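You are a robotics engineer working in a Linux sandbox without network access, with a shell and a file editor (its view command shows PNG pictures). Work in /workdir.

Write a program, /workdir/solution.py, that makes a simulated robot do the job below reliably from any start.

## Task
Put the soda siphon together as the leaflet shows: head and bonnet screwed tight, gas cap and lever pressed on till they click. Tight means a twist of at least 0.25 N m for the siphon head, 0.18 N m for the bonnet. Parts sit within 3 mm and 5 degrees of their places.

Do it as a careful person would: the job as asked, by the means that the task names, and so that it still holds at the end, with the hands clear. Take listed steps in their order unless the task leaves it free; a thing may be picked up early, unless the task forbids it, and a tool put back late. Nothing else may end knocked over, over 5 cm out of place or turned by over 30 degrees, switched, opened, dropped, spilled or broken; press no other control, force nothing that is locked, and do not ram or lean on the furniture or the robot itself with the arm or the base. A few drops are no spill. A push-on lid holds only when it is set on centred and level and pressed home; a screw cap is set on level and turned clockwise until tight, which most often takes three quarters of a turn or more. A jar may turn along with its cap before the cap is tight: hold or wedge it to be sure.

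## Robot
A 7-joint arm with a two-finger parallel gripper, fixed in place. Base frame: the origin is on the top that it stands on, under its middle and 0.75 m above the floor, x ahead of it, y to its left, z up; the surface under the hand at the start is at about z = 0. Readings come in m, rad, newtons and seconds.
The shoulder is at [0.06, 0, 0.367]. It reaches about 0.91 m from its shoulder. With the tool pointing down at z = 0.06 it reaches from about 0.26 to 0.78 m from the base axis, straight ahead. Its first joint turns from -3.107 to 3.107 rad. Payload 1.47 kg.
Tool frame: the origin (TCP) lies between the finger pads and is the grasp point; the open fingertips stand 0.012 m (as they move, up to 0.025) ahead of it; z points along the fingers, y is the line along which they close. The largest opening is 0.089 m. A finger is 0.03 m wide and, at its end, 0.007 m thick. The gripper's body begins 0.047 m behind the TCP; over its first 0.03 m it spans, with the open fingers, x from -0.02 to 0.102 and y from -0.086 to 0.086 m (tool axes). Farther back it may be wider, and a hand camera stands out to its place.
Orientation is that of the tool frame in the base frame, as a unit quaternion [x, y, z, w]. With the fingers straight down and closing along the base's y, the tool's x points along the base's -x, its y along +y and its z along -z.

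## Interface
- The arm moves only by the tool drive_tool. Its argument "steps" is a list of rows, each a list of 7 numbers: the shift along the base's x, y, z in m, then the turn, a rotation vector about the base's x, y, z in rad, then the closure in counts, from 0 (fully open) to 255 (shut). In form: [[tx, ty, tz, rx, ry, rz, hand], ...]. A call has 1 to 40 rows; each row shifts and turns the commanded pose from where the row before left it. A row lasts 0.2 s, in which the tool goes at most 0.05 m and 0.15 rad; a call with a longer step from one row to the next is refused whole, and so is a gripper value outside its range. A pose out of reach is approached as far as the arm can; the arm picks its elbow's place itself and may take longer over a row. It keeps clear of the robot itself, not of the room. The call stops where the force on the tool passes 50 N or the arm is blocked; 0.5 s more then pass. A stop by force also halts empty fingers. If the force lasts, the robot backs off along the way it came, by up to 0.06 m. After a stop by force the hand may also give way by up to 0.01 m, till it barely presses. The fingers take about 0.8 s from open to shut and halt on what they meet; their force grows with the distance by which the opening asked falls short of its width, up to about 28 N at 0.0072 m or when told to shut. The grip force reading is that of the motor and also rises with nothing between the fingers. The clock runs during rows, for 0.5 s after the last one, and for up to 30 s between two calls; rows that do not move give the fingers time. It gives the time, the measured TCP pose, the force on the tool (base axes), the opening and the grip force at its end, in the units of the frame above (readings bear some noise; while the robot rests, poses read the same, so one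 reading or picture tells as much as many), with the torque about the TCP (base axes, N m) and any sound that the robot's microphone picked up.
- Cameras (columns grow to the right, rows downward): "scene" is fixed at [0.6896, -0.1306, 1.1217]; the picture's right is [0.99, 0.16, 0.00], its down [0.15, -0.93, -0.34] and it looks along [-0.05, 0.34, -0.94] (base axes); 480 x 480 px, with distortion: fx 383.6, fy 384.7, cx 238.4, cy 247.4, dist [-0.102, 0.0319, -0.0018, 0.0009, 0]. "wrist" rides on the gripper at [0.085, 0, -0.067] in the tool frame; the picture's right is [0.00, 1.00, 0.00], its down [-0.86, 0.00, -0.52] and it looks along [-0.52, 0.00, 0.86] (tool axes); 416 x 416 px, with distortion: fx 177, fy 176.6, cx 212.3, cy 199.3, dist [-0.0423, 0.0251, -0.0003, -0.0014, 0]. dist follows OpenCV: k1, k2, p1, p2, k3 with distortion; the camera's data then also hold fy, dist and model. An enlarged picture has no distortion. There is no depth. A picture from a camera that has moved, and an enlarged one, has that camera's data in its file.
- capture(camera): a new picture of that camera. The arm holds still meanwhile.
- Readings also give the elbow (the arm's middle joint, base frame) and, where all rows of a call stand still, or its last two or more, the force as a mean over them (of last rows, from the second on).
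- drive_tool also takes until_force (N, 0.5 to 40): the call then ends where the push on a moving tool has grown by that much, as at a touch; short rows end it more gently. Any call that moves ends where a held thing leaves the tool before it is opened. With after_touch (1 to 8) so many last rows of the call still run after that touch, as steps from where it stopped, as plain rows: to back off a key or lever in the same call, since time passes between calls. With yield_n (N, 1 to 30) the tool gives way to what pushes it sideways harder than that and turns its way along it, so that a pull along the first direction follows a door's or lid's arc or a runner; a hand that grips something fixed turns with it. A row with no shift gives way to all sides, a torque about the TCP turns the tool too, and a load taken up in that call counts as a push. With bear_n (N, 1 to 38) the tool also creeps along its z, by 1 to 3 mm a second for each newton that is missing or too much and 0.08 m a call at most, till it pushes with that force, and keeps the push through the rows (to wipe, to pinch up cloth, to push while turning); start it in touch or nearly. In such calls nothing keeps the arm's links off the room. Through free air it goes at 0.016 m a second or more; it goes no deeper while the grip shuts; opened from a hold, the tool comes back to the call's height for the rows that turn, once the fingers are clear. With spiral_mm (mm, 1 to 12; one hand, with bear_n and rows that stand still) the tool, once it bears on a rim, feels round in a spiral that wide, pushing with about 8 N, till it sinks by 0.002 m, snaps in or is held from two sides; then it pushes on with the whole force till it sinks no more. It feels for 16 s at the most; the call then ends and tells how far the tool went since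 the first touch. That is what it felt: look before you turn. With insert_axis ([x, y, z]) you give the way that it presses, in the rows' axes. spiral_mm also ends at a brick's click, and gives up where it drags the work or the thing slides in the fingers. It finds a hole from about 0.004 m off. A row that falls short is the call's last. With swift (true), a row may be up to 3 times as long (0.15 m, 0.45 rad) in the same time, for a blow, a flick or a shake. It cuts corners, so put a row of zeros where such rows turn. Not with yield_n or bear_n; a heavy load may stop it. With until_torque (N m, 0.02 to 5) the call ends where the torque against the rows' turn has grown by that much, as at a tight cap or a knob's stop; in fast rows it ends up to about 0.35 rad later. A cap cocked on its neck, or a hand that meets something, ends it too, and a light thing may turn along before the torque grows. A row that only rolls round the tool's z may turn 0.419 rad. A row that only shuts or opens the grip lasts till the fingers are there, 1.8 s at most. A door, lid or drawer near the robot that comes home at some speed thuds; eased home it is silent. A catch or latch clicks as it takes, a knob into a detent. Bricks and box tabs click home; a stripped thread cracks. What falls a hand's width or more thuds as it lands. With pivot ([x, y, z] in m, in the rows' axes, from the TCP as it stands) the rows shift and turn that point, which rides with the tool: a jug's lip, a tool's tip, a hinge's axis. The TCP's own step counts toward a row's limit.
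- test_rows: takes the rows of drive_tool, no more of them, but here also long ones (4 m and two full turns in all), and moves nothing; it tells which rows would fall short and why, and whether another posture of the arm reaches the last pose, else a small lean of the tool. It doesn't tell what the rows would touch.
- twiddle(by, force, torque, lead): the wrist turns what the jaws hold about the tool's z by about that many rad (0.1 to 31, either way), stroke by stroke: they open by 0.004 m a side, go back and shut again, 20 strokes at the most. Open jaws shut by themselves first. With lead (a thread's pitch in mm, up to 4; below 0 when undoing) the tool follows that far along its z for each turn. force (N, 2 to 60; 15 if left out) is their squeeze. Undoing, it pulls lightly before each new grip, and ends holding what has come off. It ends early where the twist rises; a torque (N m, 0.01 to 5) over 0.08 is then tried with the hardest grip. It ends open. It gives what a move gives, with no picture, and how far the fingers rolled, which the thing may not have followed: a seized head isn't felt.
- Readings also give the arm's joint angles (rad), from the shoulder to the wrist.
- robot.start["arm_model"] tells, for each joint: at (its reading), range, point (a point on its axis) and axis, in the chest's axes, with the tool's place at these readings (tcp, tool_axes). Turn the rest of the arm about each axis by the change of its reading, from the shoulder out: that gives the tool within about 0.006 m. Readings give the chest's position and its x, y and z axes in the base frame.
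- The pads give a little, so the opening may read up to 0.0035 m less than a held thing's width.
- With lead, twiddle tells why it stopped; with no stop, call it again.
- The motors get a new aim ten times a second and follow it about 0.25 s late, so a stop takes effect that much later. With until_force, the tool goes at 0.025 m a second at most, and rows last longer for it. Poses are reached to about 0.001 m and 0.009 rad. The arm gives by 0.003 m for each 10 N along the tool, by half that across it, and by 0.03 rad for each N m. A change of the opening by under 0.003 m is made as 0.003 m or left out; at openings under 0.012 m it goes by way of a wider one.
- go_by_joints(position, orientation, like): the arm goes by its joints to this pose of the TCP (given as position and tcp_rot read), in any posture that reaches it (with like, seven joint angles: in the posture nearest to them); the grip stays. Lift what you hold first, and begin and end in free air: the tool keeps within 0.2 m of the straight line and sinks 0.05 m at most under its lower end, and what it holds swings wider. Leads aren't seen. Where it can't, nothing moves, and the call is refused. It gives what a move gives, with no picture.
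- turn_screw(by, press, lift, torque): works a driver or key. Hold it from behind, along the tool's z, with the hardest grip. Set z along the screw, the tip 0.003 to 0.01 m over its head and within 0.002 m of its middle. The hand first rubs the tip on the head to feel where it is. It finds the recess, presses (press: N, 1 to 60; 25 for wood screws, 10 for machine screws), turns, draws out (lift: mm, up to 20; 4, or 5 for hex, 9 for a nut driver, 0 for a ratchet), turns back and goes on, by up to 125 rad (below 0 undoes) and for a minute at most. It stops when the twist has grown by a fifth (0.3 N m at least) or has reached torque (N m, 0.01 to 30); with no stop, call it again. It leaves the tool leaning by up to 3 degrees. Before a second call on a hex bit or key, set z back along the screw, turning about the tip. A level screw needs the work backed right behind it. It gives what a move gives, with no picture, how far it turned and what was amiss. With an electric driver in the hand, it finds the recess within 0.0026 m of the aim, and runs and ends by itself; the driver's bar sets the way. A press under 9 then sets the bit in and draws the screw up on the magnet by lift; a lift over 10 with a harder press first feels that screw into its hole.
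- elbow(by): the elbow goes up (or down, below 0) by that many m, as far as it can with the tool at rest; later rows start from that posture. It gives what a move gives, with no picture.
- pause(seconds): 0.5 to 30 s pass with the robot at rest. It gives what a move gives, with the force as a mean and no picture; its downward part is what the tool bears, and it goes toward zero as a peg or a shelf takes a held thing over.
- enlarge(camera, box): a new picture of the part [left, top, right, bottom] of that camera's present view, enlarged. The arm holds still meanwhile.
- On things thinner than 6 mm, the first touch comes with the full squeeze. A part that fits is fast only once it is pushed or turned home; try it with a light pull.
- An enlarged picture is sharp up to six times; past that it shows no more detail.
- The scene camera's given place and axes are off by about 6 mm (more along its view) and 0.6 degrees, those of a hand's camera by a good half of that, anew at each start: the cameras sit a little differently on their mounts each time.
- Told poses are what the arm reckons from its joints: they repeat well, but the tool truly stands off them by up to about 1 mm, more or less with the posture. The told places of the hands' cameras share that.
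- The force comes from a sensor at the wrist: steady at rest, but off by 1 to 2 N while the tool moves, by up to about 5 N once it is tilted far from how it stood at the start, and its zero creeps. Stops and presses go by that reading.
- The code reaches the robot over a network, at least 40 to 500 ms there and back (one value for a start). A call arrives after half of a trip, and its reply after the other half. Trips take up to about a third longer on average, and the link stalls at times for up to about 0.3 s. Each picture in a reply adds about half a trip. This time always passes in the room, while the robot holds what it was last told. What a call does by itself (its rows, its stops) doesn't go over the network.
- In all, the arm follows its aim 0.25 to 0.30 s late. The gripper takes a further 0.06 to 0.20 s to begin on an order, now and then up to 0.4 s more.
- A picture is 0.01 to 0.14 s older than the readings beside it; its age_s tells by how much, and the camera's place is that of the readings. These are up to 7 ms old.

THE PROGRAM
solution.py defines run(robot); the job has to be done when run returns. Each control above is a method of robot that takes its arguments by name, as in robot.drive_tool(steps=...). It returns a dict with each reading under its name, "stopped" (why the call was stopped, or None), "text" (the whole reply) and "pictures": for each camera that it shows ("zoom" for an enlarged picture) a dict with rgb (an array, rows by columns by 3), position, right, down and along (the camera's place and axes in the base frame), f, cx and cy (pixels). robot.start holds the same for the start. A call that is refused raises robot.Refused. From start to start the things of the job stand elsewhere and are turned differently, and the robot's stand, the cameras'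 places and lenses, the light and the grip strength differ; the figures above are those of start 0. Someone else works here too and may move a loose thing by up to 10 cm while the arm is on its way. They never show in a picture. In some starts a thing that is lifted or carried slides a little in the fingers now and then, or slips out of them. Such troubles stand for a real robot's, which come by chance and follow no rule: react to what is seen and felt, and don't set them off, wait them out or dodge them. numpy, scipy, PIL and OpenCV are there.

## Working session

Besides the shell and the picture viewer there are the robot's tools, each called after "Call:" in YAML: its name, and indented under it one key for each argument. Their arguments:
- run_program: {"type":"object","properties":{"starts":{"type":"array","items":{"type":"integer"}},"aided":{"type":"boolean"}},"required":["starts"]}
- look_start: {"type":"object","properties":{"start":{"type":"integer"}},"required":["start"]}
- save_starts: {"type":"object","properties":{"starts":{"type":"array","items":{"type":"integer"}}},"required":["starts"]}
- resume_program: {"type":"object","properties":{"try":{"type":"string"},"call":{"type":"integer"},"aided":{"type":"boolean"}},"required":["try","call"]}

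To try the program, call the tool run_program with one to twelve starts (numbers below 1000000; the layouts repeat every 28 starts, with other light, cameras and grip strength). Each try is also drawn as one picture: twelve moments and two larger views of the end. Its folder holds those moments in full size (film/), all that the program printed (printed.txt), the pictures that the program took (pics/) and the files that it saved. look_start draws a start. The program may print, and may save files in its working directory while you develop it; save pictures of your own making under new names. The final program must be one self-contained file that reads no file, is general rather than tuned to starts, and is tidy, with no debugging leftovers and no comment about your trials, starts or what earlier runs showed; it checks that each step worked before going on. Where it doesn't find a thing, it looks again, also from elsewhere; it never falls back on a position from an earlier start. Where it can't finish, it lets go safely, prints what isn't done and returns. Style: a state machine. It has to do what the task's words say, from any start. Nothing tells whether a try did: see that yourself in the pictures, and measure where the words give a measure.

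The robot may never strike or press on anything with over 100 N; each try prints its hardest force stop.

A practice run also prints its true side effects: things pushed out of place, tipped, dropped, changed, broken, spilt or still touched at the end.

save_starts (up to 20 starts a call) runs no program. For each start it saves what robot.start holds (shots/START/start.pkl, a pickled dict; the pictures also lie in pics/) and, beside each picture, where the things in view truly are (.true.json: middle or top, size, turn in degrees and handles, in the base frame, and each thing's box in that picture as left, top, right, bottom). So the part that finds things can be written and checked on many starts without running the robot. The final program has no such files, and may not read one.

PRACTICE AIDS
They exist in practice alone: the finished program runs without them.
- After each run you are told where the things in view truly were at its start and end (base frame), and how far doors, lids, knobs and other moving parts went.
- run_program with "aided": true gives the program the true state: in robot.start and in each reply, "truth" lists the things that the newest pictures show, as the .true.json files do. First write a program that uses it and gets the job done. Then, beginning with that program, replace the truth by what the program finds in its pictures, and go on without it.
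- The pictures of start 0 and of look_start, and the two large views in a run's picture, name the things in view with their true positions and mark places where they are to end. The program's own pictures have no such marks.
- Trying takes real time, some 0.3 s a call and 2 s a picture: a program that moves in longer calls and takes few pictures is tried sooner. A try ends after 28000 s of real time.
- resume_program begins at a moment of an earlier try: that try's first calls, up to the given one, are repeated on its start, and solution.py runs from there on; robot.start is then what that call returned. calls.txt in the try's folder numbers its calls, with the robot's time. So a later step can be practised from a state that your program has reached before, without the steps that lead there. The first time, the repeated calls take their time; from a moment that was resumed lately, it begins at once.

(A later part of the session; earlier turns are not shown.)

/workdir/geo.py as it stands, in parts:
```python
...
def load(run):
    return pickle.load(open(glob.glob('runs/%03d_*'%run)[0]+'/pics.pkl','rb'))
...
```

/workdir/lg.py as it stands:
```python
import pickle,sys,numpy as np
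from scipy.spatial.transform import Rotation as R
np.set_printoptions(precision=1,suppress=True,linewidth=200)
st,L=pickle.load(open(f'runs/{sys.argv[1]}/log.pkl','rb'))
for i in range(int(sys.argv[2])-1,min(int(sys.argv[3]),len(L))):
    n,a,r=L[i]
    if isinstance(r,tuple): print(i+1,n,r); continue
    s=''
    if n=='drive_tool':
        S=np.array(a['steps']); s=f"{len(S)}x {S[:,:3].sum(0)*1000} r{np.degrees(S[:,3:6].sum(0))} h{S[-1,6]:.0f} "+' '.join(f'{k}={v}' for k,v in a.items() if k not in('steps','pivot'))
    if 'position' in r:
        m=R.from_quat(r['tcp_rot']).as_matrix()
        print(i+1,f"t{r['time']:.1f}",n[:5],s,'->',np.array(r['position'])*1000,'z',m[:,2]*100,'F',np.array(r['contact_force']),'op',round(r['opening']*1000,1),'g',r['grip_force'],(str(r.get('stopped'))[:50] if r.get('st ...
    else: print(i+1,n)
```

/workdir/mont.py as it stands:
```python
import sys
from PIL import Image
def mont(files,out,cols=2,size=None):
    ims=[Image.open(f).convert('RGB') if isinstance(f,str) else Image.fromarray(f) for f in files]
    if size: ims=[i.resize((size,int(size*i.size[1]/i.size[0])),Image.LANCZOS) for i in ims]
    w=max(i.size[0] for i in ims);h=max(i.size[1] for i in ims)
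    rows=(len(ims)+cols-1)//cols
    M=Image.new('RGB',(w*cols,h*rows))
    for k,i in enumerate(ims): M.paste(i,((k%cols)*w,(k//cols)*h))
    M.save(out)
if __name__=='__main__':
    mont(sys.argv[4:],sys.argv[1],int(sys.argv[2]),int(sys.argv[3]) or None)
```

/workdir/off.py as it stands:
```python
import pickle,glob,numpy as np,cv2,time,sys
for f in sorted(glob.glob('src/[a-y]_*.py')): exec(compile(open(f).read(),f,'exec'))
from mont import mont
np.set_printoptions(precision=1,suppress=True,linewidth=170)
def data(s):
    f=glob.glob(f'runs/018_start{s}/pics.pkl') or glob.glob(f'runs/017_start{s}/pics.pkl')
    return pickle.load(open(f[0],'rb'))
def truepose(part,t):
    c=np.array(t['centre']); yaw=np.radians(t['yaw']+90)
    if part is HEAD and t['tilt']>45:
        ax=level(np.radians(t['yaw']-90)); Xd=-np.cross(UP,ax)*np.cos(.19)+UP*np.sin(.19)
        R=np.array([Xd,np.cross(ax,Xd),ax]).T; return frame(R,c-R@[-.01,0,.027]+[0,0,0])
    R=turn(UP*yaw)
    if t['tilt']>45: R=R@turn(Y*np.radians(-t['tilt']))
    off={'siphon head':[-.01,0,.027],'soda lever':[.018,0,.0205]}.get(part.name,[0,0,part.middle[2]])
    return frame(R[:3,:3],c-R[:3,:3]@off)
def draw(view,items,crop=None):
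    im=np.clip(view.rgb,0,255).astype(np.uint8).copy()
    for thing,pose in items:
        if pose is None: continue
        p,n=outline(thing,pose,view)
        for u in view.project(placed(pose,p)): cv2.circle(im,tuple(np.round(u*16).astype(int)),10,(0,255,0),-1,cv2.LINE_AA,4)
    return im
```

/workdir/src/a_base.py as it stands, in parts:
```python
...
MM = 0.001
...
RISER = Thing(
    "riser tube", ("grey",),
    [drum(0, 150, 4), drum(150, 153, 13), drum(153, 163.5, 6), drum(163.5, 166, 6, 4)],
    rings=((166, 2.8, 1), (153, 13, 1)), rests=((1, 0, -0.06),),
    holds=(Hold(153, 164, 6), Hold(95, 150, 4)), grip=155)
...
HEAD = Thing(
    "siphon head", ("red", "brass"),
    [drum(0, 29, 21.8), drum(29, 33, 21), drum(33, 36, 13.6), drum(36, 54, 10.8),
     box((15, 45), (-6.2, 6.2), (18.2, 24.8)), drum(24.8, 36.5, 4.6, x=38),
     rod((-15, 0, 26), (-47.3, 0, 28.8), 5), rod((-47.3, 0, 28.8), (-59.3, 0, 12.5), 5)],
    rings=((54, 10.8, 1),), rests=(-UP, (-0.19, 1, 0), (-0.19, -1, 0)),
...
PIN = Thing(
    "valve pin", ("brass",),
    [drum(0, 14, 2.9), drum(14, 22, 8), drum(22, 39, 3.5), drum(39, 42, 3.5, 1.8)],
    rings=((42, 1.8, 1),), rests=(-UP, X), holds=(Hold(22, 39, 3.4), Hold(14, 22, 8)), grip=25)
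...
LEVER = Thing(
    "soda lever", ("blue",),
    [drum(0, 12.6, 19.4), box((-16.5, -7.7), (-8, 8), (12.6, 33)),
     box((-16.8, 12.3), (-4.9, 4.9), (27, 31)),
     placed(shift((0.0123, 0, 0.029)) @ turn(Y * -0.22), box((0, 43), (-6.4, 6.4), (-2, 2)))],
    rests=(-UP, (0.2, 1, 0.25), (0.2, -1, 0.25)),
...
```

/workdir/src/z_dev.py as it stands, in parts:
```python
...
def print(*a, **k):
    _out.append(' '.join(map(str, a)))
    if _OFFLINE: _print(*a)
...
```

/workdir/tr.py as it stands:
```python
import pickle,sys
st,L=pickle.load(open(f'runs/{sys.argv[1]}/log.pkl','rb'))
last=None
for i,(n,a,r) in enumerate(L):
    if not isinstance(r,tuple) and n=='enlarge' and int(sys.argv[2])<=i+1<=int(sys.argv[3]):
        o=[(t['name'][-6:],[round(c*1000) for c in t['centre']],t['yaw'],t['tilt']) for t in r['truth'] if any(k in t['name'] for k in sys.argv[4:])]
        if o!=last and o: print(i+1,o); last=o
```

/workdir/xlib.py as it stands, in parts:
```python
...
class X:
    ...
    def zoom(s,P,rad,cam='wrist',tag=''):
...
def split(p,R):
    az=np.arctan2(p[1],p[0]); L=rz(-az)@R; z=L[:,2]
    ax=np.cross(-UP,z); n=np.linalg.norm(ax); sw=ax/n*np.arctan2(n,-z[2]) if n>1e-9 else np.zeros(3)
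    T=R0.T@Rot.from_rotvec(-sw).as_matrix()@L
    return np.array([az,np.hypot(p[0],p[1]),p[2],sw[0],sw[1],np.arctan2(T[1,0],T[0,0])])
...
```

```bash
cd /workdir && sed -n '/locate neck seal/,$p' runs/025_start5/dev.txt | head -50 | cut -c1-170; python3 tr.py 025_start5 100 999 seal riser
```

```text
[99 t=169] locate neck seal
    located sup 0.74  err [0.4 1.8 0. ] lean 0.0/0
[104 t=176] plan neck seal
    tilt 0>0 width 26.0 final True goal [601.2 196.8 174. ]
[104 t=176] pick neck seal
    pre-grasp sup 0.68 moved [-0.4 -0.3 -0.2] err [ 0.   1.5 -0.2] lean 0.1/0
    grip 24.5 2.5 F [0.2 0.2 0.1]
[110 t=184] place neck seal
    held sups [0.41, 0.5, 0.45, 0.45] open 24.5 moved [ 0.1 -0.1 -0.6] before: err [0.1 2.4 0.7] lean 0.2/0 after: err [0.2 2.3 0.1] lean 0.1/0
    touch True part z 184.7 tool [601.5 196.3 212.3] F [0.  0.  0.3]
[122 t=198] tamp neck seal
    touch True  tool [601.5 196.9 218. ] F [-1.  -0.2  1.1]
[130 t=208] check neck seal
    check neck seal sup 0.70 moved [-0.3  1.3  5.2] yaw -1.4 err [ 0.1  2.6 -1.8] lean 0.0/19
neck seal, CHECK: it is not home; off by [-0.1  0.8  5.2] mm
[134 t=213] recover neck seal
[134 t=213] plan neck seal
    tilt 0>0 width 26.0 final True goal [601.2 196.8 174. ]
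[134 t=213] pick neck seal
    pre-grasp sup 0.50 moved [-0.5 -1.4  0. ] err [-0.4  1.1 -1.8] lean 0.0/19
    grip 25.5 3.7 F [ 0.2  0.1 -0.1]
[140 t=223] place neck seal
    held sups [0.41, 0.52, 0.44, 0.42] open 25.5 moved [-0.1  0.4  0.8] before: err [ 1.1  0.2 -2.6] lean 0.2/19 after: err [ 1.   0.6 -1.8] lean 0.2/19
    touch True part z 186.8 tool [600.9 196.3 213.3] F [0.1 0.  0. ]
[149 t=234] tamp neck seal
    touch True  tool [602.2 196.7 218.7] F [ 0.1 -0.1  0.1]
[156 t=242] check neck seal
    check neck seal sup 0.44 moved [ 0.7 -0.2  1.6] yaw -0.5 err [ 0.6  0.  -5.4] lean 0.0/17
neck seal, CHECK: it is not home; off by [ 0.4 -0.7  1.6] mm
[160 t=248] recover neck seal
[160 t=248] plan neck seal
    tilt 0>0 width 26.0 final True goal [601.2 196.8 174. ]
[160 t=248] pick neck seal
    pre-grasp sup 0.52 moved [-0.2 -0.7 -0. ] err [ 0.4 -0.6 -5.4] lean 0.0/17
    grip 25.3 3.9 F [-0.1  0.1  0. ]
[166 t=259] place neck seal
    held sups [0.52, 0.48, 0.38, 0.46] open 25.3 moved [ 0.1 -0.2 -0.8] before: err [ 0.3  0.1 -5.4] lean 0.1/17 after: err [ 0.4 -0.1 -6.2] lean 0.1/17
    touch True part z 177.8 tool [601.7 197.1 206.4] F [ 0.2  0.1 -0.1]
[172 t=266] tamp neck seal
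    touch True  tool [601.  197.5 220.4] F [ 0.   0.1 -0.2]
[180 t=275] check neck seal
    check neck seal sup 0.60 moved [ 1.1 -1.4  2.8] yaw 0.2 err [ 1.9 -0.8 -5.2] lean 0.0/23
neck seal, CHECK: it is not home; off by [ 1.8 -1.6  2.8] mm
[184 t=281] recover neck seal
[184 t=281] plan neck seal
    tilt 0>0 width 26.0 final True goal [601.2 196.8 174. ]
[184 t=281] pick neck seal
    pre-grasp sup 0.44 moved [ 0.1  0.3 -0. ] err [ 2.1 -0.5 -5.2] lean 0.0/23
    grip 26.7 7.7 F [0.  2.1 2.2]
[190 t=290] place neck seal
102 [('r tube', [601, 195, 104], 119.0, 0), ('k seal', [357, 287, 4], -110.0, 0)]
115 [('r tube', [601, 195, 104], 119.0, 0), ('k seal', [601, 195, 218], -24.0, 0)]
132 [('r tube', [601, 195, 104], 119.0, 0), ('k seal', [601, 195, 185], -25.0, 19)]
143 [('r tube', [600, 195, 104], 123.0, 0), ('k seal', [600, 197, 220], -140.0, 19)]
158 [('r tube', [600, 195, 104], 123.0, 0), ('k seal', [601, 196, 185], -137.0, 17)]
169 [('r tube', [600, 195, 104], 122.0, 0), ('k seal', [600, 197, 223], -136.0, 17)]
182 [('r tube', [600, 196, 104], 122.0, 0), ('k seal', [601, 196, 186], -138.0, 23)]
193 [('r tube', [600, 195, 104], 116.0, 0), ('k seal', [602, 194, 223], -19.0, 23)]
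210 [('r tube', [601, 195, 104], 116.0, 0), ('k seal', [603, 193, 186], -8.0, 45)]
222 [('r tube', [600, 195, 104], 113.0, 0), ('k seal', [603, 193, 186], -6.0, 45)]
236 [('r tube', [600, 195, 104], 113.0, 0), ('k seal', [603, 193, 186], -4.0, 45)]
249 [('r tube', [600, 195, 104], 112.0, 0), ('k seal', [602, 193, 224], -8.0, 41)]
264 [('r tube', [600, 195, 104], 111.0, 0), ('k seal', [603, 193, 186], -7.0, 44)]
```

```bash
cd /workdir && for f in runs/02[25]_start*/dev.txt; do echo $f | cut -c6-16; sed -n '/pick neck seal/,/locate siphon head/p' $f | grep -E "grip |touch|held|check neck seal sup" | sed 's/sups.*open/open/; s/moved.*after/after/' | cut -c1-120 | head -8; done
```

```text
022_start1/
    grip 24.5 0.2 F [0.1 0.1 0. ]
    held open 24.5 after: err [-0.9  0.5  0.5] lean 0.3/0
    touch False part z 171.5 tool [ 450.  -294.4  198. ] F [ 0.3 -0.1  0. ]
    touch True  tool [ 450.  -295.2  206.8] F [ 0.2 -0.2  0.6]
    check neck seal sup 0.87 moved [ 0.4 -0.6  0.4] yaw -2.2 err [-0.  -0.1  0.4] lean 0.0/0
022_start18
022_start3/
    grip 24.4 1.4 F [-0.1 -0.1  0. ]
    held open 24.4 after: err [0.9 0.1 0.8] lean 0.1/0
    touch True part z 174.0 tool [451.6 294.7 201.2] F [ 0.  -0.2  0.4]
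    touch True  tool [450.4 295.2 207.1] F [-0.3 -0.3  0.7]
    check neck seal sup 0.77 moved [-0.1  0.3  0.6] yaw 0.9 err [ 0.5 -0.1  0.6] lean 0.0/0
022_start4/
    grip 24.0 0.3 F [-0.1  0.1  0.2]
    held open 24.0 after: err [-0.1 -0.5  0.7] lean 0.1/0
    touch False part z 172.3 tool [ 350.2 -295.9  200.2] F [0.1 0.1 0.3]
    touch True  tool [ 350.6 -295.5  207. ] F [0.1 0.2 0.5]
    check neck seal sup 0.86 moved [0.4 0.1 0.7] yaw 0.7 err [-0.4  0.4  0.7] lean 0.0/0
025_start0/
    grip 24.4 0.2 F [ 0.1 -0.3  0.1]
    held open 24.4 after: err [ 1.  -1.2 -1. ] lean 0.1/0
    touch False part z 171.2 tool [601.3 294.7 200.2] F [-0.4  0.1 -0.1]
    touch True  tool [601.5 294.9 206.9] F [0.  0.2 0.6]
    check neck seal sup 0.84 moved [-0.7  0.3 -0.2] yaw -1.4 err [ 0.5 -1.  -0.2] lean 0.0/0
025_start18
    grip 24.5 1.2 F [0.2 0.  0.5]
neck seal, SET_DOWN: a move was cut short (stopped in row 2: the held thing left the tool; the commanded pose is now the
    grip 24.8 2.4 F [ 0.3 -0.1  0.6]
    held open 24.5 after: err [-0.8 -0.   0.3] lean 0.2/0
    touch True part z -0.9 tool [482.2 350.7  31.4] F [-0.1 -0.2 -0.3]
    grip 24.8 2.2 F [0.  0.2 0.3]
    held open 24.8 after: err [-0.7 -0.2  0.3] lean 0.1/0
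    touch True part z 173.6 tool [455.2 -37.9 201.3] F [-0.3 -0.2  0.3]
025_start2/
    grip 24.0 1.6 F [-0.1 -0.1  0.1]
    held open 24.0 after: err [-0.3 -0.2 -0.3] lean 0.3/0
    touch True part z 172.8 tool [385.9 110.4 200.9] F [-0.1  0.   0.2]
    touch True  tool [385.5 110.3 207.2] F [ 0.  -0.2  0.7]
    check neck seal sup 0.87 moved [ 0.5 -0.   0.7] yaw 0.6 err [0.1 0.3 0.7] lean 0.0/0
025_start5/
    grip 24.5 2.5 F [0.2 0.2 0.1]
    held open 24.5 after: err [0.2 2.3 0.1] lean 0.1/0
    touch True part z 184.7 tool [601.5 196.3 212.3] F [0.  0.  0.3]
    touch True  tool [601.5 196.9 218. ] F [-1.  -0.2  1.1]
    check neck seal sup 0.70 moved [-0.3  1.3  5.2] yaw -1.4 err [ 0.1  2.6 -1.8] lean 0.0/19
    grip 25.5 3.7 F [ 0.2  0.1 -0.1]
    held open 25.5 after: err [ 1.   0.6 -1.8] lean 0.2/19
    touch True part z 186.8 tool [600.9 196.3 213.3] F [0.1 0.  0. ]
025_start6/
    grip 26.1 0.1 F [-0.1  0.   0.2]
    held open 24.1 after: err [-0.6  1.  -2. ] lean 0.1/0
    touch True part z 176.4 tool [601.2 244.9 205.9] F [0. 0. 0.]
    touch True  tool [601.6 245.2 207.1] F [-0.2 -0.1  0.5]
    check neck seal sup 0.58 moved [-1.3  0.   0.2] yaw 0.4 err [0.6 0.2 0.2] lean 0.0/0
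025_start7/
    grip 24.4 2.5 F [-0.1  0.1  0.5]
    held open 24.4 after: err [ 0.2 -0.1 -0.6] lean 0.3/0
    touch True part z 173.2 tool [500.8 194.8 201.3] F [-0.2  0.3 -0.5]
    touch True  tool [501.2 195.  207.6] F [-0.5  0.5  0.3]
    check neck seal sup 0.55 moved [-0.2  0.6  0.9] yaw 1.6 err [-0.2 -0.4  0.9] lean 0.0/0
025_start8/
    grip 24.0 0.6 F [-0.1 -0.1  0.1]
    held open 24.0 after: err [-0.4  0.2 -0.6] lean 0.3/0
    touch True part z 174.6 tool [549.8 196.3 201.5] F [-0.2 -0.1 -0.1]
    touch True  tool [550.  195.  206.7] F [-0.3 -0.2  1.1]
    check neck seal sup 0.86 moved [ 0.  -0.2  0.6] yaw 0.4 err [-0.2 -0.1  0.6] lean 0.0/0
025_start9/
    grip 24.1 1.1 F [0.1 0.1 0. ]
    held open 24.1 after: err [-0.4  0.4 -8.9] lean 0.2/0
    touch False part z -6.1 tool [430.2 264.   34.5] F [-0.1  0.3 -0.2]
    grip 24.8 2.1 F [0.  0.  0.5]
    held open 24.8 after: err [ 0.8  0.1 -0.6] lean 0.3/0
    touch True part z 183.7 tool [457.1  39.2 212.5] F [0.3 0.8 0.2]
    touch True  tool [457.3  39.1 207.6] F [0.1 0.3 0.6]
    check neck seal sup 0.69 moved [-0.1  0.3  1.2] yaw -1.1 err [0.1 0.2 1.2] lean 0.0/0
```

```bash
cd /workdir && python3 lg.py 025_start5 108 131 | cut -c1-190; python3 - <<'E'
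import pickle,glob,json
st,L=pickle.load(open('/workdir/runs/025_start5/log.pkl','rb'))
fs=sorted(glob.glob('/workdir/runs/025_start5/pics/*zoom.png'))
en=[i+1 for i,l in enumerate(L) if l[0]=='enlarge']
print([(e,f[-12:-9]) for e,f in zip(en,fs) if 100<e<140])
E
cat > pc.py <<'E'
# pc.py RUN cols size call call ... -> v/a.png
import pickle,glob,sys
from mont import mont
st,L=pickle.load(open(f'runs/{sys.argv[1]}/log.pkl','rb'))
fs=sorted(glob.glob(f'runs/{sys.argv[1]}/pics/*zoom.png'),key=lambda f:int(f.split('/')[-1].split('_')[0]))
en=[i+1 for i,l in enumerate(L) if l[0]=='enlarge']
sel=[]
for a in sys.argv[4:]:
    lo,hi=(a.split('-')*2)[:2]; sel+=[(e,f) for e,f in zip(en,fs) if int(lo)<=e<=int(hi)]
print([e for e,f in sel],len(en),len(fs)); mont([f for e,f in sel],'v/a.png',int(sys.argv[2]),int(sys.argv[3]))
E
python3 pc.py 025_start5 3 360 106-135
```

```text
108 t182.2 drive 7x [  0.   -0.1 -33.5] r[0.1 0.1 0.1] h149 until_force=5 -> [357.  288.2  26.5] z [   0.2   -0.1 -100. ] F [-0.2 -0.1  0. ] op 37.2 g 0.0   
109 t183.2 drive 2x [0. 0. 0.] r[0. 0. 0.] h149  -> [357.2 288.4  26.9] z [   0.2   -0.1 -100. ] F [-0.2  0.   0. ] op 37.2 g 0.0   
110 t184.4 drive 1x [0. 0. 0.] r[0. 0. 0.] h187  -> [357.3 288.5  27. ] z [  -0.6    0.  -100. ] F [0.  0.2 0.1] op 24.5 g 2.5   
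111 t185.4 drive 2x [ 0.  0. 27.] r[0. 0. 0.] h187  -> [357.2 288.4  53.6] z [  -0.2    0.1 -100. ] F [-0.3  0.1 -0.1] op 24.5 g 2.2   
112 t188.1 go_by  -> [498.6 275.5 149.2] z [  -0.7    0.2 -100. ] F [-0.2  0.1 -0.3] op 24.5 g 1.9   
113 t189.9 go_by  -> [601.3 196.3 280.8] z [   0.1   -0.3 -100. ] F [-0.1 -0.1 -0.3] op 24.5 g 1.9   
114 t190.7 drive 1x [  0.1   0.3 -39.8] r[-0.2  0.   0.1] h187  -> [601.3 197.3 241.7] z [   0.1   -1.  -100. ] F [ 0.   0.1 -0.1] op 24.5 g 2.5   
115 enlarge
116 t192.6 drive 5x [ -0.1  -0.6 -23.1] r[ 0.1  0.  -0.1] h187 until_force=4.5 -> [601.2 196.2 217.5] z [   0.1   -1.  -100. ] F [-0.2  0.  -0.2] op 24.5 g 1.8   
117 t193.4 drive 1x [0.  0.4 0.7] r[0. 0. 0.] h187  -> [601.3 197.2 218.8] z [   0.1   -1.  -100. ] F [-0.1  0.  -0.3] op 24.5 g 2.1   
118 t194.1 drive 1x [-0.1 -0.3 -0.2] r[0. 0. 0.] h187  -> [601.1 196.1 218.4] z [   0.1   -1.  -100. ] F [-0.1 -0.1 -0.4] op 24.5 g 1.6   
119 t194.9 drive 1x [0.1 0.5 0.1] r[0. 0. 0.] h187  -> [601.1 197.2 218.4] z [   0.1   -1.  -100. ] F [ 0.  -0.1 -0.4] op 24.5 g 2.3   
120 t195.7 drive 1x [ 0.1 -0.3  0.1] r[0. 0. 0.] h187  -> [601.2 197.1 218.3] z [   0.1   -1.  -100. ] F [-0.1 -0.1 -0.4] op 24.5 g 2.6   
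121 t196.7 drive 2x [0. 0. 0.] r[0. 0. 0.] h187  -> [601.2 197.1 218.4] z [   0.1   -1.  -100. ] F [-0.2  0.  -0.4] op 24.5 g 2.5   
122 t198.3 drive 10x [  0.    0.  -18.8] r[0. 0. 0.] h187 until_force=2.5 -> [601.5 196.3 212.3] z [  -0.2   -1.1 -100. ] F [-0.2  0.  -0.1] op 24.5 g 2.0 stopped in row 5: the force on the 
123 t199.5 drive 1x [0. 0. 0.] r[0. 0. 0.] h149  -> [601.5 196.3 212.4] z [  -0.1   -0.9 -100. ] F [-0.1  0.1  0. ] op 37.2 g 0.1   
124 t200.4 drive 2x [ 0.  0. 15.] r[0. 0. 0.] h149  -> [600.6 196.7 227.2] z [  -0.1   -0.9 -100. ] F [ 0.2  0.2 -0.6] op 37.2 g 0.0   
125 t201.6 drive 1x [0. 0. 0.] r[0. 0. 0.] h206  -> [600.9 196.7 228.3] z [  -0.1   -0.9 -100. ] F [ 0.1  0.  -0.4] op 17.3 g 0.2   
126 t202.4 drive 1x [ 0.2  0.1 -0.6] r[0. 0. 0.] h206  -> [600.9 196.5 226.9] z [  -0.1   -0.9 -100. ] F [-0.2 -0.1 -0.5] op 17.3 g 0.0   
127 t204.4 drive 13x [  0.    0.  -25.4] r[0. 0. 0.] h206 until_force=5 -> [601.5 196.9 218. ] z [  -0.3   -1.  -100. ] F [-1.2 -0.2  0.7] op 17.3 g 0.8 stopped in row 7: the force on the to
128 t205.6 drive 1x [0. 0. 0.] r[0. 0. 0.] h149  -> [601.5 196.9 217.9] z [  -0.2   -1.1 -100. ] F [-0.2  0.  -0.2] op 37.2 g 0.0   
129 t206.6 drive 1x [ 0.   0.  17.8] r[0. 0. 0.] h149  -> [601.1 196.8 235.7] z [  -0.3   -1.  -100. ] F [ 0.1  0.1 -0.3] op 37.2 g 0.1   
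130 t208.0 drive 1x [0. 0. 0.] r[0. 0. 0.] h0  -> [601.2 196.8 235.8] z [  -0.2   -1.1 -100. ] F [ 0.   0.  -0.4] op 88.5 g 0.1   
131 t208.9 go_by  -> [600.8 196.  269.2] z [   0.2   -0.1 -100. ] F [-0.1  0.1 -0.2] op 88.5 g 0.1   
[(102, '123'), (104, '125'), (106, '128'), (115, '138'), (132, '156'), (134, '159'), (136, '161')]
[106, 115, 132, 134] 58 58
```

View /workdir/v/a.png

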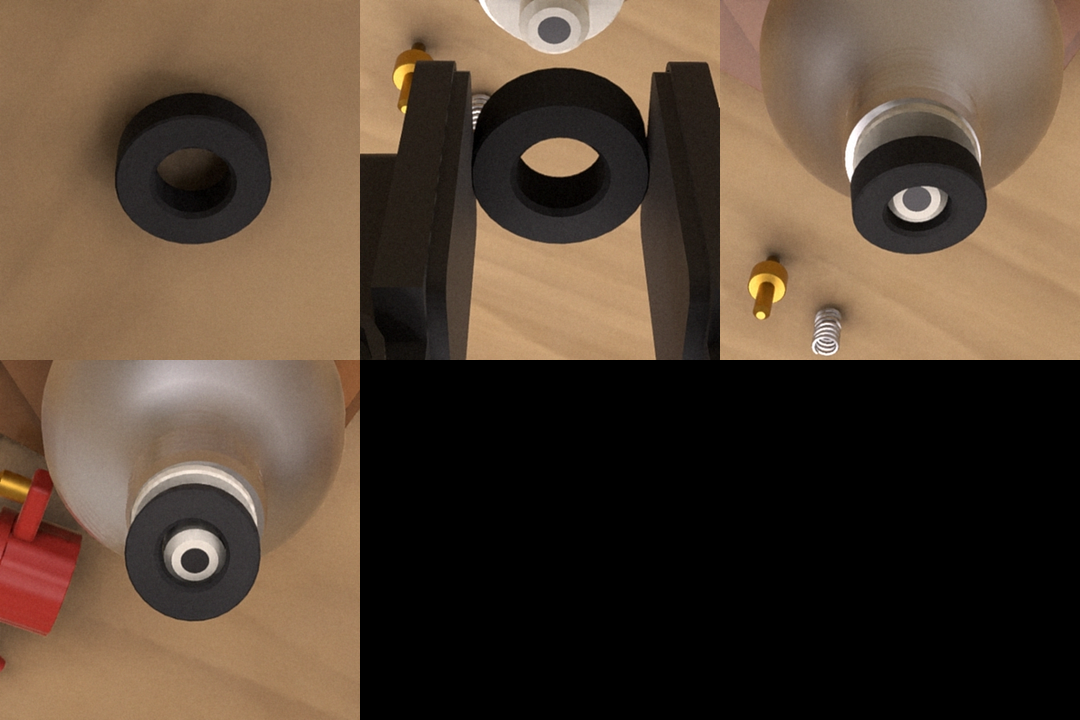

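```bash
cd /workdir && cat > sl.py <<'E'
import re,sys,glob
n=0
for f in sorted(sum((glob.glob(f'runs/{a}_start*/dev.txt') for a in sys.argv[1:]),[])):
    cur=''
    for l in open(f):
        if l[0]=='[': cur=l.strip()
        m=re.match(r'\s+held sups (.*) open.*before: err \[(.*?)\] lean [\d.]+/(\d+).*after: err \[(.*?)\]',l)
        if m:
            n+=1; b=[abs(float(x)) for x in m[2].split()]; a=[abs(float(x)) for x in m[4].split()]; t=int(m[3])
            if max(b)>2.3 or max(a)>2.3 or (t not in(0,1,89,90,91,179,180)): print(f[5:16],cur,l.strip()[5:190])
        if 'left the tool' in l or 'slipped' in l: print(f[5:16],'DROP',cur)
print(n)
E
python3 sl.py 022 025 | grep -v "022_start18\|025_start5"
```

```text
022_start3/ DROP [401 t=805] place gas cap
022_start3/ [816 t=1342] set_down gas cap sups [0.9, 0.94, 0.48, 0.39] open 17.6 moved [-0.3 -0.1 -0.2] before: err [-0.6 -0.6 -0.2] lean 0.1/177 after: err [-0.9 -0.7 -0.4] lean 0.1/177
022_start4/ DROP [118 t=238] set_down siphon head
025_start18 DROP [70 t=134] place riser tube
025_start18 DROP [134 t=258] set_down neck seal
025_start18 DROP [265 t=482] place siphon head
025_start2/ [116 t=216] set_down siphon head sups [0.53, 0.38, 0.4, 0.41] open 20.9 moved [-0.  -0.  -0.1] before: err [-0.8 -1.4  1.3] lean 0.2/2 yaw -3.0 after: err [-0.9 -1.4  1.2] lean 0.3/2 yaw -0.8
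025_start6/ DROP [118 t=230] set_down siphon head
025_start8/ [213 t=436] place valve spring sups [0.53, 0.71, 0.65, 0.59] open 12.0 moved [-0.2 -0.1 -3.6] before: err [-0.5 -0.2  0.5] lean 0.3/0 after: err [-0.7 -0.3 -3.1] lean 0.2/0
025_start9/ [79 t=140] set_down neck seal sups [0.59, 0.73, 0.81, 0.84] open 24.1 moved [ 0.4  0.4 -8.5] before: err [-0.8 -0.  -0.4] lean 0.1/0 after: err [-0.4  0.4 -8.9] lean 0.2/0
025_start9/ [140 t=229] set_down siphon head sups [0.41, 0.36, 0.37, 0.39] open 20.8 moved [-0.1 -0.   0. ] before: err [-1.  -0.7  0.5] lean 0.3/2 yaw -2.9 after: err [-1.2 -0.7  0.5] lean 0.3/2 yaw 0.2
112
```

```bash
cd /workdir && sed -n '/set_down siphon head/,$p' runs/025_start6/dev.txt | head -14 | cut -c1-170; python3 tr.py 025_start6 100 999 head; python3 pc.py 025_start6 4 300 140-153; head -12 runs/025_start0/dev.txt | cut -c1-200;  sed -n '/locate bonnet/,/place bonnet/p' runs/025_start8/dev.txt runs/025_start9/dev.txt | cut -c1-200
```

```text
[118 t=230] set_down siphon head
siphon head, SET_DOWN: a move was cut short (stopped in row 1: the held thing left the tool; the commanded pose is now the measured one)
[120 t=233] recover siphon head
[123 t=236] survey siphon head
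    siphon head [467.5 109.7] e4 | valve spring [531.2 124.4] e1 | valve pin [256.5 295. ] e3 | bonnet [827.1 171.3] e1 | gas cap [723.4 181.9] e0 | soda lever [709.9  41
[139 t=250] locate siphon head
    located sup 0.25  err [ 0.8  4.7 -0. ] lean 0.3/180 yaw 75.1
siphon head, LOCATE: it is not where it was seen
[144 t=273] recover siphon head
[144 t=273] survey siphon head
    siphon head [466.9 109.5] e5 | valve spring [531.1 124.4] e1 | valve pin [256.3 294.8] e3 | bonnet [827.4 171. ] e1 | gas cap [723.6 181.7] e1 | soda lever [710.1  40
[161 t=287] locate siphon head
    located sup 0.24  err [0.4 4.4 0. ] lean 0.3/180 yaw 74.6
siphon head, LOCATE: it is not where it was seen
106 [('n head', [591, 111, 20], 83.0, 90)]
125 [('n head', [468, 114, 27], -7.0, 180)]
[142, 144, 147, 148, 149, 151, 152, 153] 107 107
[0 t=0] find_bottle riser tube
[15 t=25] survey riser tube
    riser tube [324.1 289.2] e9 | neck seal [578.9 117.6] e3 | siphon head [706.4 130.8] e4 | valve spring [444.2 174. ] e4 | valve pin [432.9 397.8] e6 | bonnet [796.5 271.3] e6 | gas cap [584.9 448.
[31 t=36] prepare riser tube
    bore [600.4 294.1 170. ] [0.6, 0.295, 0.088] mount [  1.9  -1.9 -11.1   2.4   4.2  -1.5] early []
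[39 t=64] locate riser tube
    located sup 0.12 moved [-2.2 -0.2  2.6] err [ 6.9 -1.   2.6] lean 0.0/0
riser tube, LOCATE: it is not where it was seen
[44 t=83] recover riser tube
[44 t=83] survey riser tube
    riser tube [315.9 288.7] e2 | neck seal [579.7 114.3] e1 | siphon head [709.9 128.9] e2 | valve spring [441.5 170.6] e2 | valve pin [429.  400.6] e1 | bonnet [802.2 271.9] e1 | gas cap [584.8 453.
[61 t=95] locate riser tube
[256 t=511] locate bonnet
    located sup 0.76  err [-1.   0.3 -0.5] lean 0.1/0
[261 t=519] plan bonnet
    tilt 15>15 width 30.8 final False goal [ 435.6 -103.1    0. ]
[261 t=519] pick bonnet
    pre-grasp sup 0.09 moved [ 0.5  0.2 -0. ] err [-41.5 -41.5  -0.5] lean 0.1/0
bonnet, PICK: it has been moved
[263 t=522] recover bonnet
[263 t=522] locate bonnet
    located sup 0.00  
bonnet, LOCATE: it is not where it was seen
[268 t=530] recover bonnet
[268 t=530] survey bonnet
    bonnet [590.4 337.5] e1 | gas cap [533.7  47.8] e1 | soda lever [659.6  71.8] e1
[284 t=544] locate bonnet
    located sup 0.79  err [-0.4 -0.1 -0.5] lean 0.1/0
[289 t=563] plan bonnet
    tilt 0>0 width 30.8 final True goal [549.5 194.7 199. ]
[289 t=563] pick bonnet
    pre-grasp sup 0.81 moved [0.  0.1 0.3] err [-0.4 -0.  -0.2] lean 0.2/0
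    grip 30.9 27.5 F [-0.2  0.3  0.1]
[295 t=572] place bonnet
[282 t=492] locate bonnet
    located sup 0.84  err [-0.2 -2.2 -0.4] lean 0.3/0
[287 t=500] plan bonnet
    tilt 30>30 width 30.8 final False goal [434.3 268.7   0. ]
[287 t=500] pick bonnet
    pre-grasp sup 0.98 moved [-0.9  2.6  0.1] err [-1.1  0.4 -0.3] lean 0.4/0
    grip 41.9 0.1 F [-0.4 -0.3  0.7]
bonnet, PICK: the arm falls short
[292 t=508] recover bonnet
[294 t=510] locate bonnet
    located sup 0.84  err [ 0.1 -2.4 -0.4] lean 0.3/0
[299 t=518] plan bonnet
    tilt 30>30 width 30.8 final False goal [434.3 268.7   0. ]
[299 t=518] pick bonnet
    pre-grasp sup 0.96 moved [-1.   2.3  0.1] err [-0.9 -0.1 -0.3] lean 0.4/0
    grip 23.1 0.1 F [-0.1  0.1 -0.1]
bonnet, PICK: the fingers shut to 23.1 mm
[307 t=532] recover bonnet
[310 t=536] locate bonnet
    located sup 0.00  
bonnet, LOCATE: it is not where it was seen
[315 t=544] recover bonnet
[315 t=544] survey bonnet
    bonnet [180.9   4. ] e3 | gas cap [383.3 135.7] e1 | soda lever [250.5  23. ] e2
[332 t=557] locate bonnet
    located sup 0.89  err [ 1.3 -2.1 -0.3] lean 0.6/0
[338 t=574] plan bonnet
    tilt 30>30 width 30.8 final False goal [434.4 268.6   0. ]
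[338 t=574] pick bonnet
    pre-grasp sup 0.97 moved [-1.1  1.5  0.1] err [ 0.3 -0.7 -0.2] lean 0.7/0
    grip 30.7 21.6 F [-0.1  0.4  0. ]
[347 t=586] set_down bonnet
    held sups [0.78, 0.42, 0.38, 0.32] open 30.7 moved [-0.2  0.1  0. ] before: err [1.2 0.1 0.3] lean 0.2/1 after: err [1.  0.1 0.3] lean 0.2/1
    touch True part z 0.7 tool [443.3 263.8  35.7] F [0.  0.4 0. ]
[358 t=601] locate bonnet
    located sup 0.85  err [ 0.7 -0.2 -0.4] lean 0.3/0
[362 t=608] plan bonnet
    tilt 0>0 width 30.8 final True goal [456.   39.1 199. ]
[362 t=608] pick bonnet
    pre-grasp sup 0.98 moved [-0.3  0.3 -0. ] err [ 0.4  0.1 -0.4] lean 0.3/0
    grip 30.7 22.0 F [-0.3  0.2  0.1]
[369 t=618] place bonnet
```

View /workdir/v/a.png

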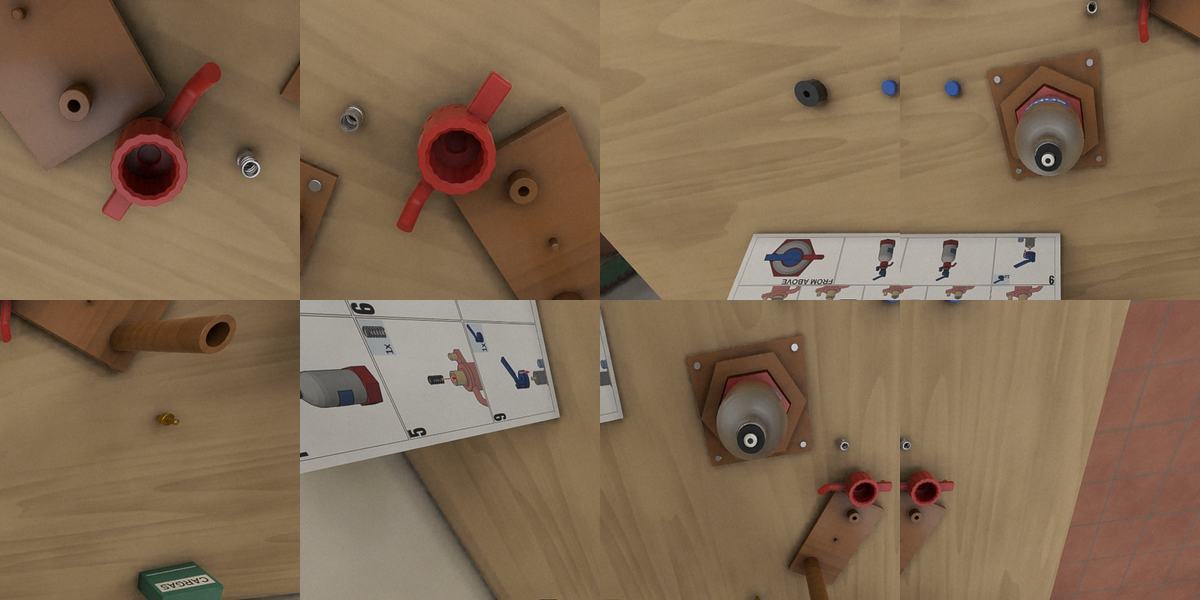

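```bash
cd /workdir && sed -n '1,/locate valve spring/p' runs/025_start18/dev.txt | head -5 >/dev/null; awk 'NR>=12 && NR<=125' runs/025_start18/dev.txt | cut -c1-165 | grep -v "pre-grasp\|^    grip\|held sups"; python3 lg.py 025_start9 288 310 q | cut -c1-250
```

```text
    riser tube [322.6 236.3] e1 | neck seal [179.2 -37.4] e2 | siphon head [ 698.4 -383.5] e2 | valve spring [428.2  31. ] e1 | valve pin [262.7  75. ] e1 | bonnet [
[59 t=98] locate riser tube
    located sup 0.88 moved [-0.4 -2.   0.3] err [ 0.2 -0.7  0.3] lean 0.0/0
[64 t=124] plan riser tube
    tilt 0>0 width 12.0 final True goal [456.  -38.8  21. ]
[64 t=124] pick riser tube
[70 t=134] place riser tube
      heard thud at call 71
riser tube, PLACE: a move was cut short (stopped in row 8: the held thing left the tool; the commanded pose is now the measured one)
[71 t=136] recover riser tube
[74 t=141] survey riser tube
    riser tube [322.8 236.3] e2 | neck seal [179.  -37.2] e2 | siphon head [ 698.5 -383.4] e2 | valve spring [428.4  31.6] e2 | valve pin [262.6  75.3] e1 | bonnet [
[91 t=156] locate riser tube
    located sup 0.93 moved [-0.3 -1.7  0.5] err [ 0.5 -0.3  0.5] lean 0.0/0
[96 t=182] plan riser tube
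    tilt 0>0 width 12.0 final True goal [456.  -38.8  21. ]
[96 t=182] pick riser tube
[103 t=193] place riser tube
    touch True part z 21.8 tool [455.8 -38.3 200.6] F [0.4 0.2 0.6]
[116 t=225] let_go riser tube
[119 t=228] check riser tube
    check riser tube sup 0.82 moved [-0.2  0.   0.6] yaw -1.0 err [-0.5 -0.1  0.6] lean 0.1/0
[123 t=236] locate neck seal
    located sup 0.76  err [-1.2  0.4  0. ] lean 0.1/0
[127 t=243] plan neck seal
    tilt 30>30 width 26.0 final False goal [ 392.  -276.8    0. ]
[127 t=243] pick neck seal
[134 t=258] set_down neck seal
neck seal, SET_DOWN: a move was cut short (stopped in row 2: the held thing left the tool; the commanded pose is now the measured one)
[135 t=259] recover neck seal
[138 t=263] survey neck seal
    neck seal [178.7 -36.3] e2 | siphon head [ 698.3 -383.4] e2 | valve spring [428.4  31.2] e1 | valve pin [262.6  75.3] e1 | bonnet [ 512.9 -195. ] e1 | gas cap [ 
[155 t=278] locate neck seal
    located sup 0.74  err [-0.5  1.3  0. ] lean 0.1/0
[160 t=300] plan neck seal
    tilt 30>30 width 26.0 final False goal [482.  351.2   0. ]
[160 t=300] pick neck seal
[170 t=318] set_down neck seal
    touch True part z -0.9 tool [482.2 350.7  31.4] F [-0.1 -0.2 -0.3]
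[184 t=340] locate neck seal
    located sup 0.85  err [ 0.1 -0.   0. ] lean 0.1/0
[189 t=348] plan neck seal
    tilt 0>0 width 26.0 final True goal [455.5 -38.1 174. ]
[189 t=348] pick neck seal
[197 t=362] place neck seal
    touch True part z 173.6 tool [455.2 -37.9 201.3] F [-0.3 -0.2  0.3]
[206 t=377] tamp neck seal
    touch True  tool [455.7 -38.2 207.2] F [-0.4  0.1  1. ]
[213 t=388] check neck seal
    check neck seal sup 0.87 moved [ 1.2 -0.1  0.2] yaw -1.0 err [ 0.2 -0.1  0.2] lean 0.0/0
[217 t=394] locate siphon head
    located sup 0.74  err [ 0.3 -1.3  0.5] lean 88.9/90 yaw -0.6
[222 t=404] plan siphon head
    tilt 59>30 width 21.6 final False goal [572.  220.6   0. ]
[222 t=404] pick siphon head
[233 t=425] set_down siphon head
    touch True part z -0.2 tool [569.7 211.2  64.6] F [-0.4  0.1 -0.3]
[250 t=459] locate siphon head
    located sup 0.63  err [-0.7  0.6  0. ] lean 0.0/0 yaw -0.5
[258 t=470] plan siphon head
    tilt 0>0 width 43.6 final True goal [456.  -38.8 157. ]
[258 t=470] pick siphon head
[265 t=482] place siphon head
siphon head, PLACE: a move was cut short (stopped in row 1: the held thing left the tool; the commanded pose is now the measured one)
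[267 t=484] recover siphon head
[270 t=488] survey siphon head
    siphon head [569.8 224.3] e1 | valve spring [428.3  30.8] e1 | valve pin [262.7  75.4] e2 | bonnet [ 512.9 -194.9] e1 | gas cap [ 395.4 -137.9] e1 | soda lever [
[288 t=506] locate siphon head
    located sup 0.62  err [-0.9  0.6  0. ] lean 0.1/0 yaw -0.5
[295 t=527] plan siphon head
    tilt 0>0 width 43.6 final True goal [456.  -38.8 157. ]
[295 t=527] pick siphon head
[301 t=539] place siphon head
    touch True part z 163.2 tool [455.8 -38.7 198.4] F [-0.2  0.1  0.8]
[310 t=556] screw siphon head
    roll 5.70 q7 2.845 part z 160.5 F [1.  1.7 4.2] T [0.04, -0.05, 0.04] 
    roll 3.15 q7 2.864 part z 159.1 F [ 0.3 -0.4  3.4] T [0.03, 0.01, 0.04] 
    roll 3.14 q7 2.85 part z 157.3 F [-0.7  2.2  5.6] T [0.06, 0.04, 0.03] 
    roll 3.14 q7 2.852 part z 155.5 F [-2.9 -1.4  6.9] T [0.07, -0.07, 0.04] 
    roll 3.15 q7 0.632 part z 155.0 F [-0.7  0.9  0.7] T [-0.01, -0.06, -0.03] stopped in row 21: the torque grew by the amount asked; the 
    roll 2.22 q7 0.682 part z 154.7 F [-0.8 -0.9  0.2] T [0.09, -0.1, 0.05] stopped in row 3: the torque grew by the amount asked; the c
[355 t=683] let_go siphon head
[358 t=687] check siphon head
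    check siphon head sup 0.71 moved [-1.9  2.1  0.9] yaw -1.5 err [ 0.6 -0.7  0.7] lean 0.2/0 yaw 0.0
[362 t=693] locate valve spring
    located sup 0.63  err [ 0.1 -0.5  0. ] lean 0.3/0
[367 t=702] plan valve spring
    tilt 45>45 width 11.6 final False goal [ 392.  -276.8    0. ]
[367 t=702] pick valve spring
288 t502.3 go_by  -> [ 226.3 -128.7  168.8] z [-24.3   9.6 -96.5] F [ 0.  -0.3 -0.1] op 88.8 g 0.0   q [-0.6, -0.4, -0.01, 2.91, -0.08, 0.89, 0.62]
289 t504.0 go_by  -> [168.4 -87.8 150.1] z [-49.1  11.9 -86.3] F [-0.4 -0.3 -0.1] op 88.8 g 0.0   q [-0.49, -0.32, -0.01, 2.95, -0.15, 1.03, -0.14]
290 enlarge
291 t505.7 drive 1x [0. 0. 0.] r[0. 0. 0.] h135  -> [168.6 -87.9 150.1] z [-49.1  11.9 -86.3] F [-0.2 -0.3 -0.1] op 41.9 g 0.1   q [-0.49, -0.32, -0.01, 2.95, -0.15, 1.03, -0.13]
292 t507.9 drive 24x [  -0.3   -0.4 -118.5] r[ 0.1 -0.1 -0. ] h135 until_force=5 -> [168.3 -88.1 116.6] z [-49.1  11.9 -86.3] F [-0.3 -0.3  0.2] op 41.9 g 0.1   q [-0.5, -0.16, -0.01, 2.96, -0.18, 0.86, -0.11]
293 t508.7 drive 1x [ 0.   0.  25.2] r[0. 0. 0.] h135  -> [168.6 -88.5 142.8] z [-48.8  11.7 -86.5] F [-0.1 -0.3  0.2] op 41.9 g 0.1   q [-0.49, -0.3, -0.01, 2.96, -0.16, 0.99, -0.13]
294 t510.1 drive 1x [0. 0. 0.] r[0. 0. 0.] h0  -> [168.3 -88.3 141.8] z [-48.9  11.9 -86.4] F [-0.4 -0.1  0.1] op 88.4 g 0.0   q [-0.49, -0.29, -0.01, 2.96, -0.16, 0.99, -0.13]
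295 t511.9 go_by  -> [ 226.3 -130.   164.7] z [-24.    9.7 -96.6] F [-0.2 -0.3  0.2] op 88.4 g 0.2   q [-0.58, -0.38, -0.04, 2.91, -0.09, 0.87, -0.94]
296 t513.6 go_by  -> [ 269.7 -186.3  207. ] z [   0.1   -0.2 -100. ] F [-0.2 -0.5  0. ] op 88.4 g 0.2   q [-0.74, -0.47, 0.02, 2.86, 0.02, 0.74, -1.78]
297 enlarge
298 t518.1 go_by  -> [ 269.2 -186.1  206.7] z [  -0.1   -0.3 -100. ] F [ 0.  -0.3 -0.1] op 88.4 g 0.0   q [-0.74, -0.47, 0.02, 2.86, 0.01, 0.74, 1.37]
299 enlarge
300 t520.7 go_by  -> [ 225.9 -122.9  165.6] z [-25.7   5.  -96.5] F [-0.2  0.  -0.1] op 88.4 g 0.0   q [-0.55, -0.41, 0.0, 2.93, -0.12, 0.87, 0.58]
301 t522.4 go_by  -> [165.8 -85.4 145.5] z [-50.2  -0.9 -86.5] F [0.  0.  0.2] op 88.4 g 0.0   q [-0.35, -0.36, -0.04, 3.0, -0.26, 1.0, -0.21]
302 enlarge
303 t523.9 drive 1x [0. 0. 0.] r[0. 0. 0.] h135  -> [166.  -85.6 145.5] z [-50.2  -0.8 -86.5] F [-0.2  0.1  0.1] op 42.2 g 0.0   q [-0.35, -0.36, -0.04, 3.0, -0.26, 1.0, -0.21]
304 t529.1 drive 23x [  -0.     0.4 -113.9] r[-0.1  0.2  0.2] h135 until_force=5 -> [165.9 -85.2  30.5] z [-50.6  -1.2 -86.3] F [-0.4  0.2  0.3] op 42.2 g 0.0   q [-0.4, 0.31, -0.08, 2.92, -0.55, 0.44, 0.05]
305 t529.9 drive 1x [ 0.1 -0.   0.8] r[0. 0. 0.] h135  -> [165.8 -85.2  31.1] z [-50.4  -1.3 -86.4] F [-0.4  0.   0. ] op 42.2 g 0.1   q [-0.4, 0.31, -0.08, 2.92, -0.54, 0.44, 0.04]
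306 t530.9 drive 2x [0. 0. 0.] r[0. 0. 0.] h135  -> [165.7 -85.1  31.1] z [-50.4  -1.2 -86.4] F [-0.3 -0.1  0.3] op 42.2 g 0.1   q [-0.4, 0.31, -0.08, 2.92, -0.54, 0.44, 0.04]
307 t532.1 drive 1x [0. 0. 0.] r[0. 0. 0.] h190  -> [165.7 -85.1  31. ] z [-50.4  -1.2 -86.4] F [-0.4  0.   0.2] op 23.1 g 0.1   q [-0.4, 0.31, -0.08, 2.92, -0.54, 0.44, 0.04]
308 t533.3 drive 1x [0. 0. 0.] r[0. 0. 0.] h135  -> [165.7 -85.1  31. ] z [-50.4  -1.2 -86.4] F [-0.5  0.   0.1] op 42.2 g 0.0   q [-0.4, 0.31, -0.08, 2.92, -0.54, 0.44, 0.04]
309 t534.5 drive 3x [  0.    0.  109.6] r[0. 0. 0.] h135  -> [165.6 -85.  140.5] z [-50.4  -1.8 -86.4] F [ 0.1 -0.5 -0.2] op 42.2 g 0.1   q [-0.39, -0.33, 0.02, 3.0, -0.24, 0.97, -0.22]
310 t535.9 drive 1x [0. 0. 0.] r[0. 0. 0.] h0  -> [165.6 -85.1 140.3] z [-50.7  -1.8 -86.2] F [-0.3 -0.2  0. ] op 88.8 g 0.0   q [-0.39, -0.33, 0.02, 3.0, -0.24, 0.98, -0.22]
```

```bash
cd /workdir && cat > t14.py <<'E'
from off import *
from scipy.spatial import ConvexHull
np.set_printoptions(precision=2,suppress=True)
rng=np.random.default_rng(0)
for part,com in ((HEAD,(-3,0,23)),(LEVER,(1,0,14)),(LEVER,(6,0,18)),(PIN,(0,0,19.5)),(RISER,(0,0,100))):
    P=part.corners-np.array(com)*MM; res={}
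    for k in range(400):
        d=rng.normal(size=3); d/=np.linalg.norm(d); step=.1
        while step>2e-3:
            c=d+rng.normal(size=(60,3))*step; c/=np.linalg.norm(c,axis=1)[:,None]
            h=(c@P.T).max(1)
            if h.min()<(P@d).max(): d=c[h.argmin()]
            else: step/=2
        if part.round: d=np.array([np.hypot(*d[:2]),0,d[2]])
        for key in res:
            if np.linalg.norm(np.array(key)-d)<.15: res[key]+=1; break
        else: res[tuple(d)]=1
    print(part.name,com)
    for k,v in sorted(res.items(),key=lambda x:-x[1]): print('  ',np.array(k),v,round((P@k).max()*1000,1))
E
python3 t14.py; python3 pc.py 025_start9 3 400 78-90; ls runs/004*/pics | head -50 | tr '\n' ' '
```

```text
siphon head (-3, 0, 23)
   [-0.28  0.96  0.  ] 156 20.9
   [-0.28 -0.96  0.  ] 135 20.9
   [ 0.  0. -1.] 94 23.0
   [-0. -0.  1.] 15 31.0
soda lever (1, 0, 14)
   [-0.03  0.88  0.47] 121 16.5
   [ 0. -0. -1.] 118 14.0
   [-0.03 -0.88  0.47] 96 16.5
   [-0.1  -0.    0.99] 32 20.7
   [-0.99  0.    0.14] 31 20.0
   [-0.96  0.29  0.06] 1 20.1
   [-0.96 -0.29  0.06] 1 20.1
soda lever (6, 0, 18)
   [-0.03 -0.88  0.47] 141 14.8
   [-0.03  0.88  0.47] 108 14.8
   [ 0.  0. -1.] 63 18.0
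   [-0.1   0.    0.99] 51 17.3
   [ 0.71  0.07 -0.7 ] 23 22.1
   [-0.99 -0.    0.14] 14 24.4
valve pin (0, 0, 19.5)
   [1. 0. 0.] 400 8.0
riser tube (0, 0, 100)
   [ 1.    0.   -0.06] 400 10.0
[87] 106 106
000_scene.json 000_scene.png 000_wrist.json 000_wrist.png 001_scene.json 001_scene.png 006_zoom.json 006_zoom.png 008_zoom.json 008_zoom.png 011_zoom.json 011_zoom.png 013_zoom.json 013_zoom.png 014_zoom.json 014_zoom.png 020_zoom.json 020_zoom.png 023_zoom.json 023_zoom.png 025_zoom.json 025_zoom.png 028_zoom.json 028_zoom.png 029_zoom.json 029_zoom.png 034_zoom.json 034_zoom.png 037_zoom.json 037_zoom.png 039_zoom.json 039_zoom.png 042_zoom.json 042_zoom.png 043_zoom.json 043_zoom.png 048_zoom.json 048_zoom.png 051_zoom.json 051_zoom.png 053_zoom.json 053_zoom.png 056_zoom.json 056_zoom.png 057_zoom.json 057_zoom.png 062_zoom.json 062_zoom.png 064_zoom.json 064_zoom.png 
```

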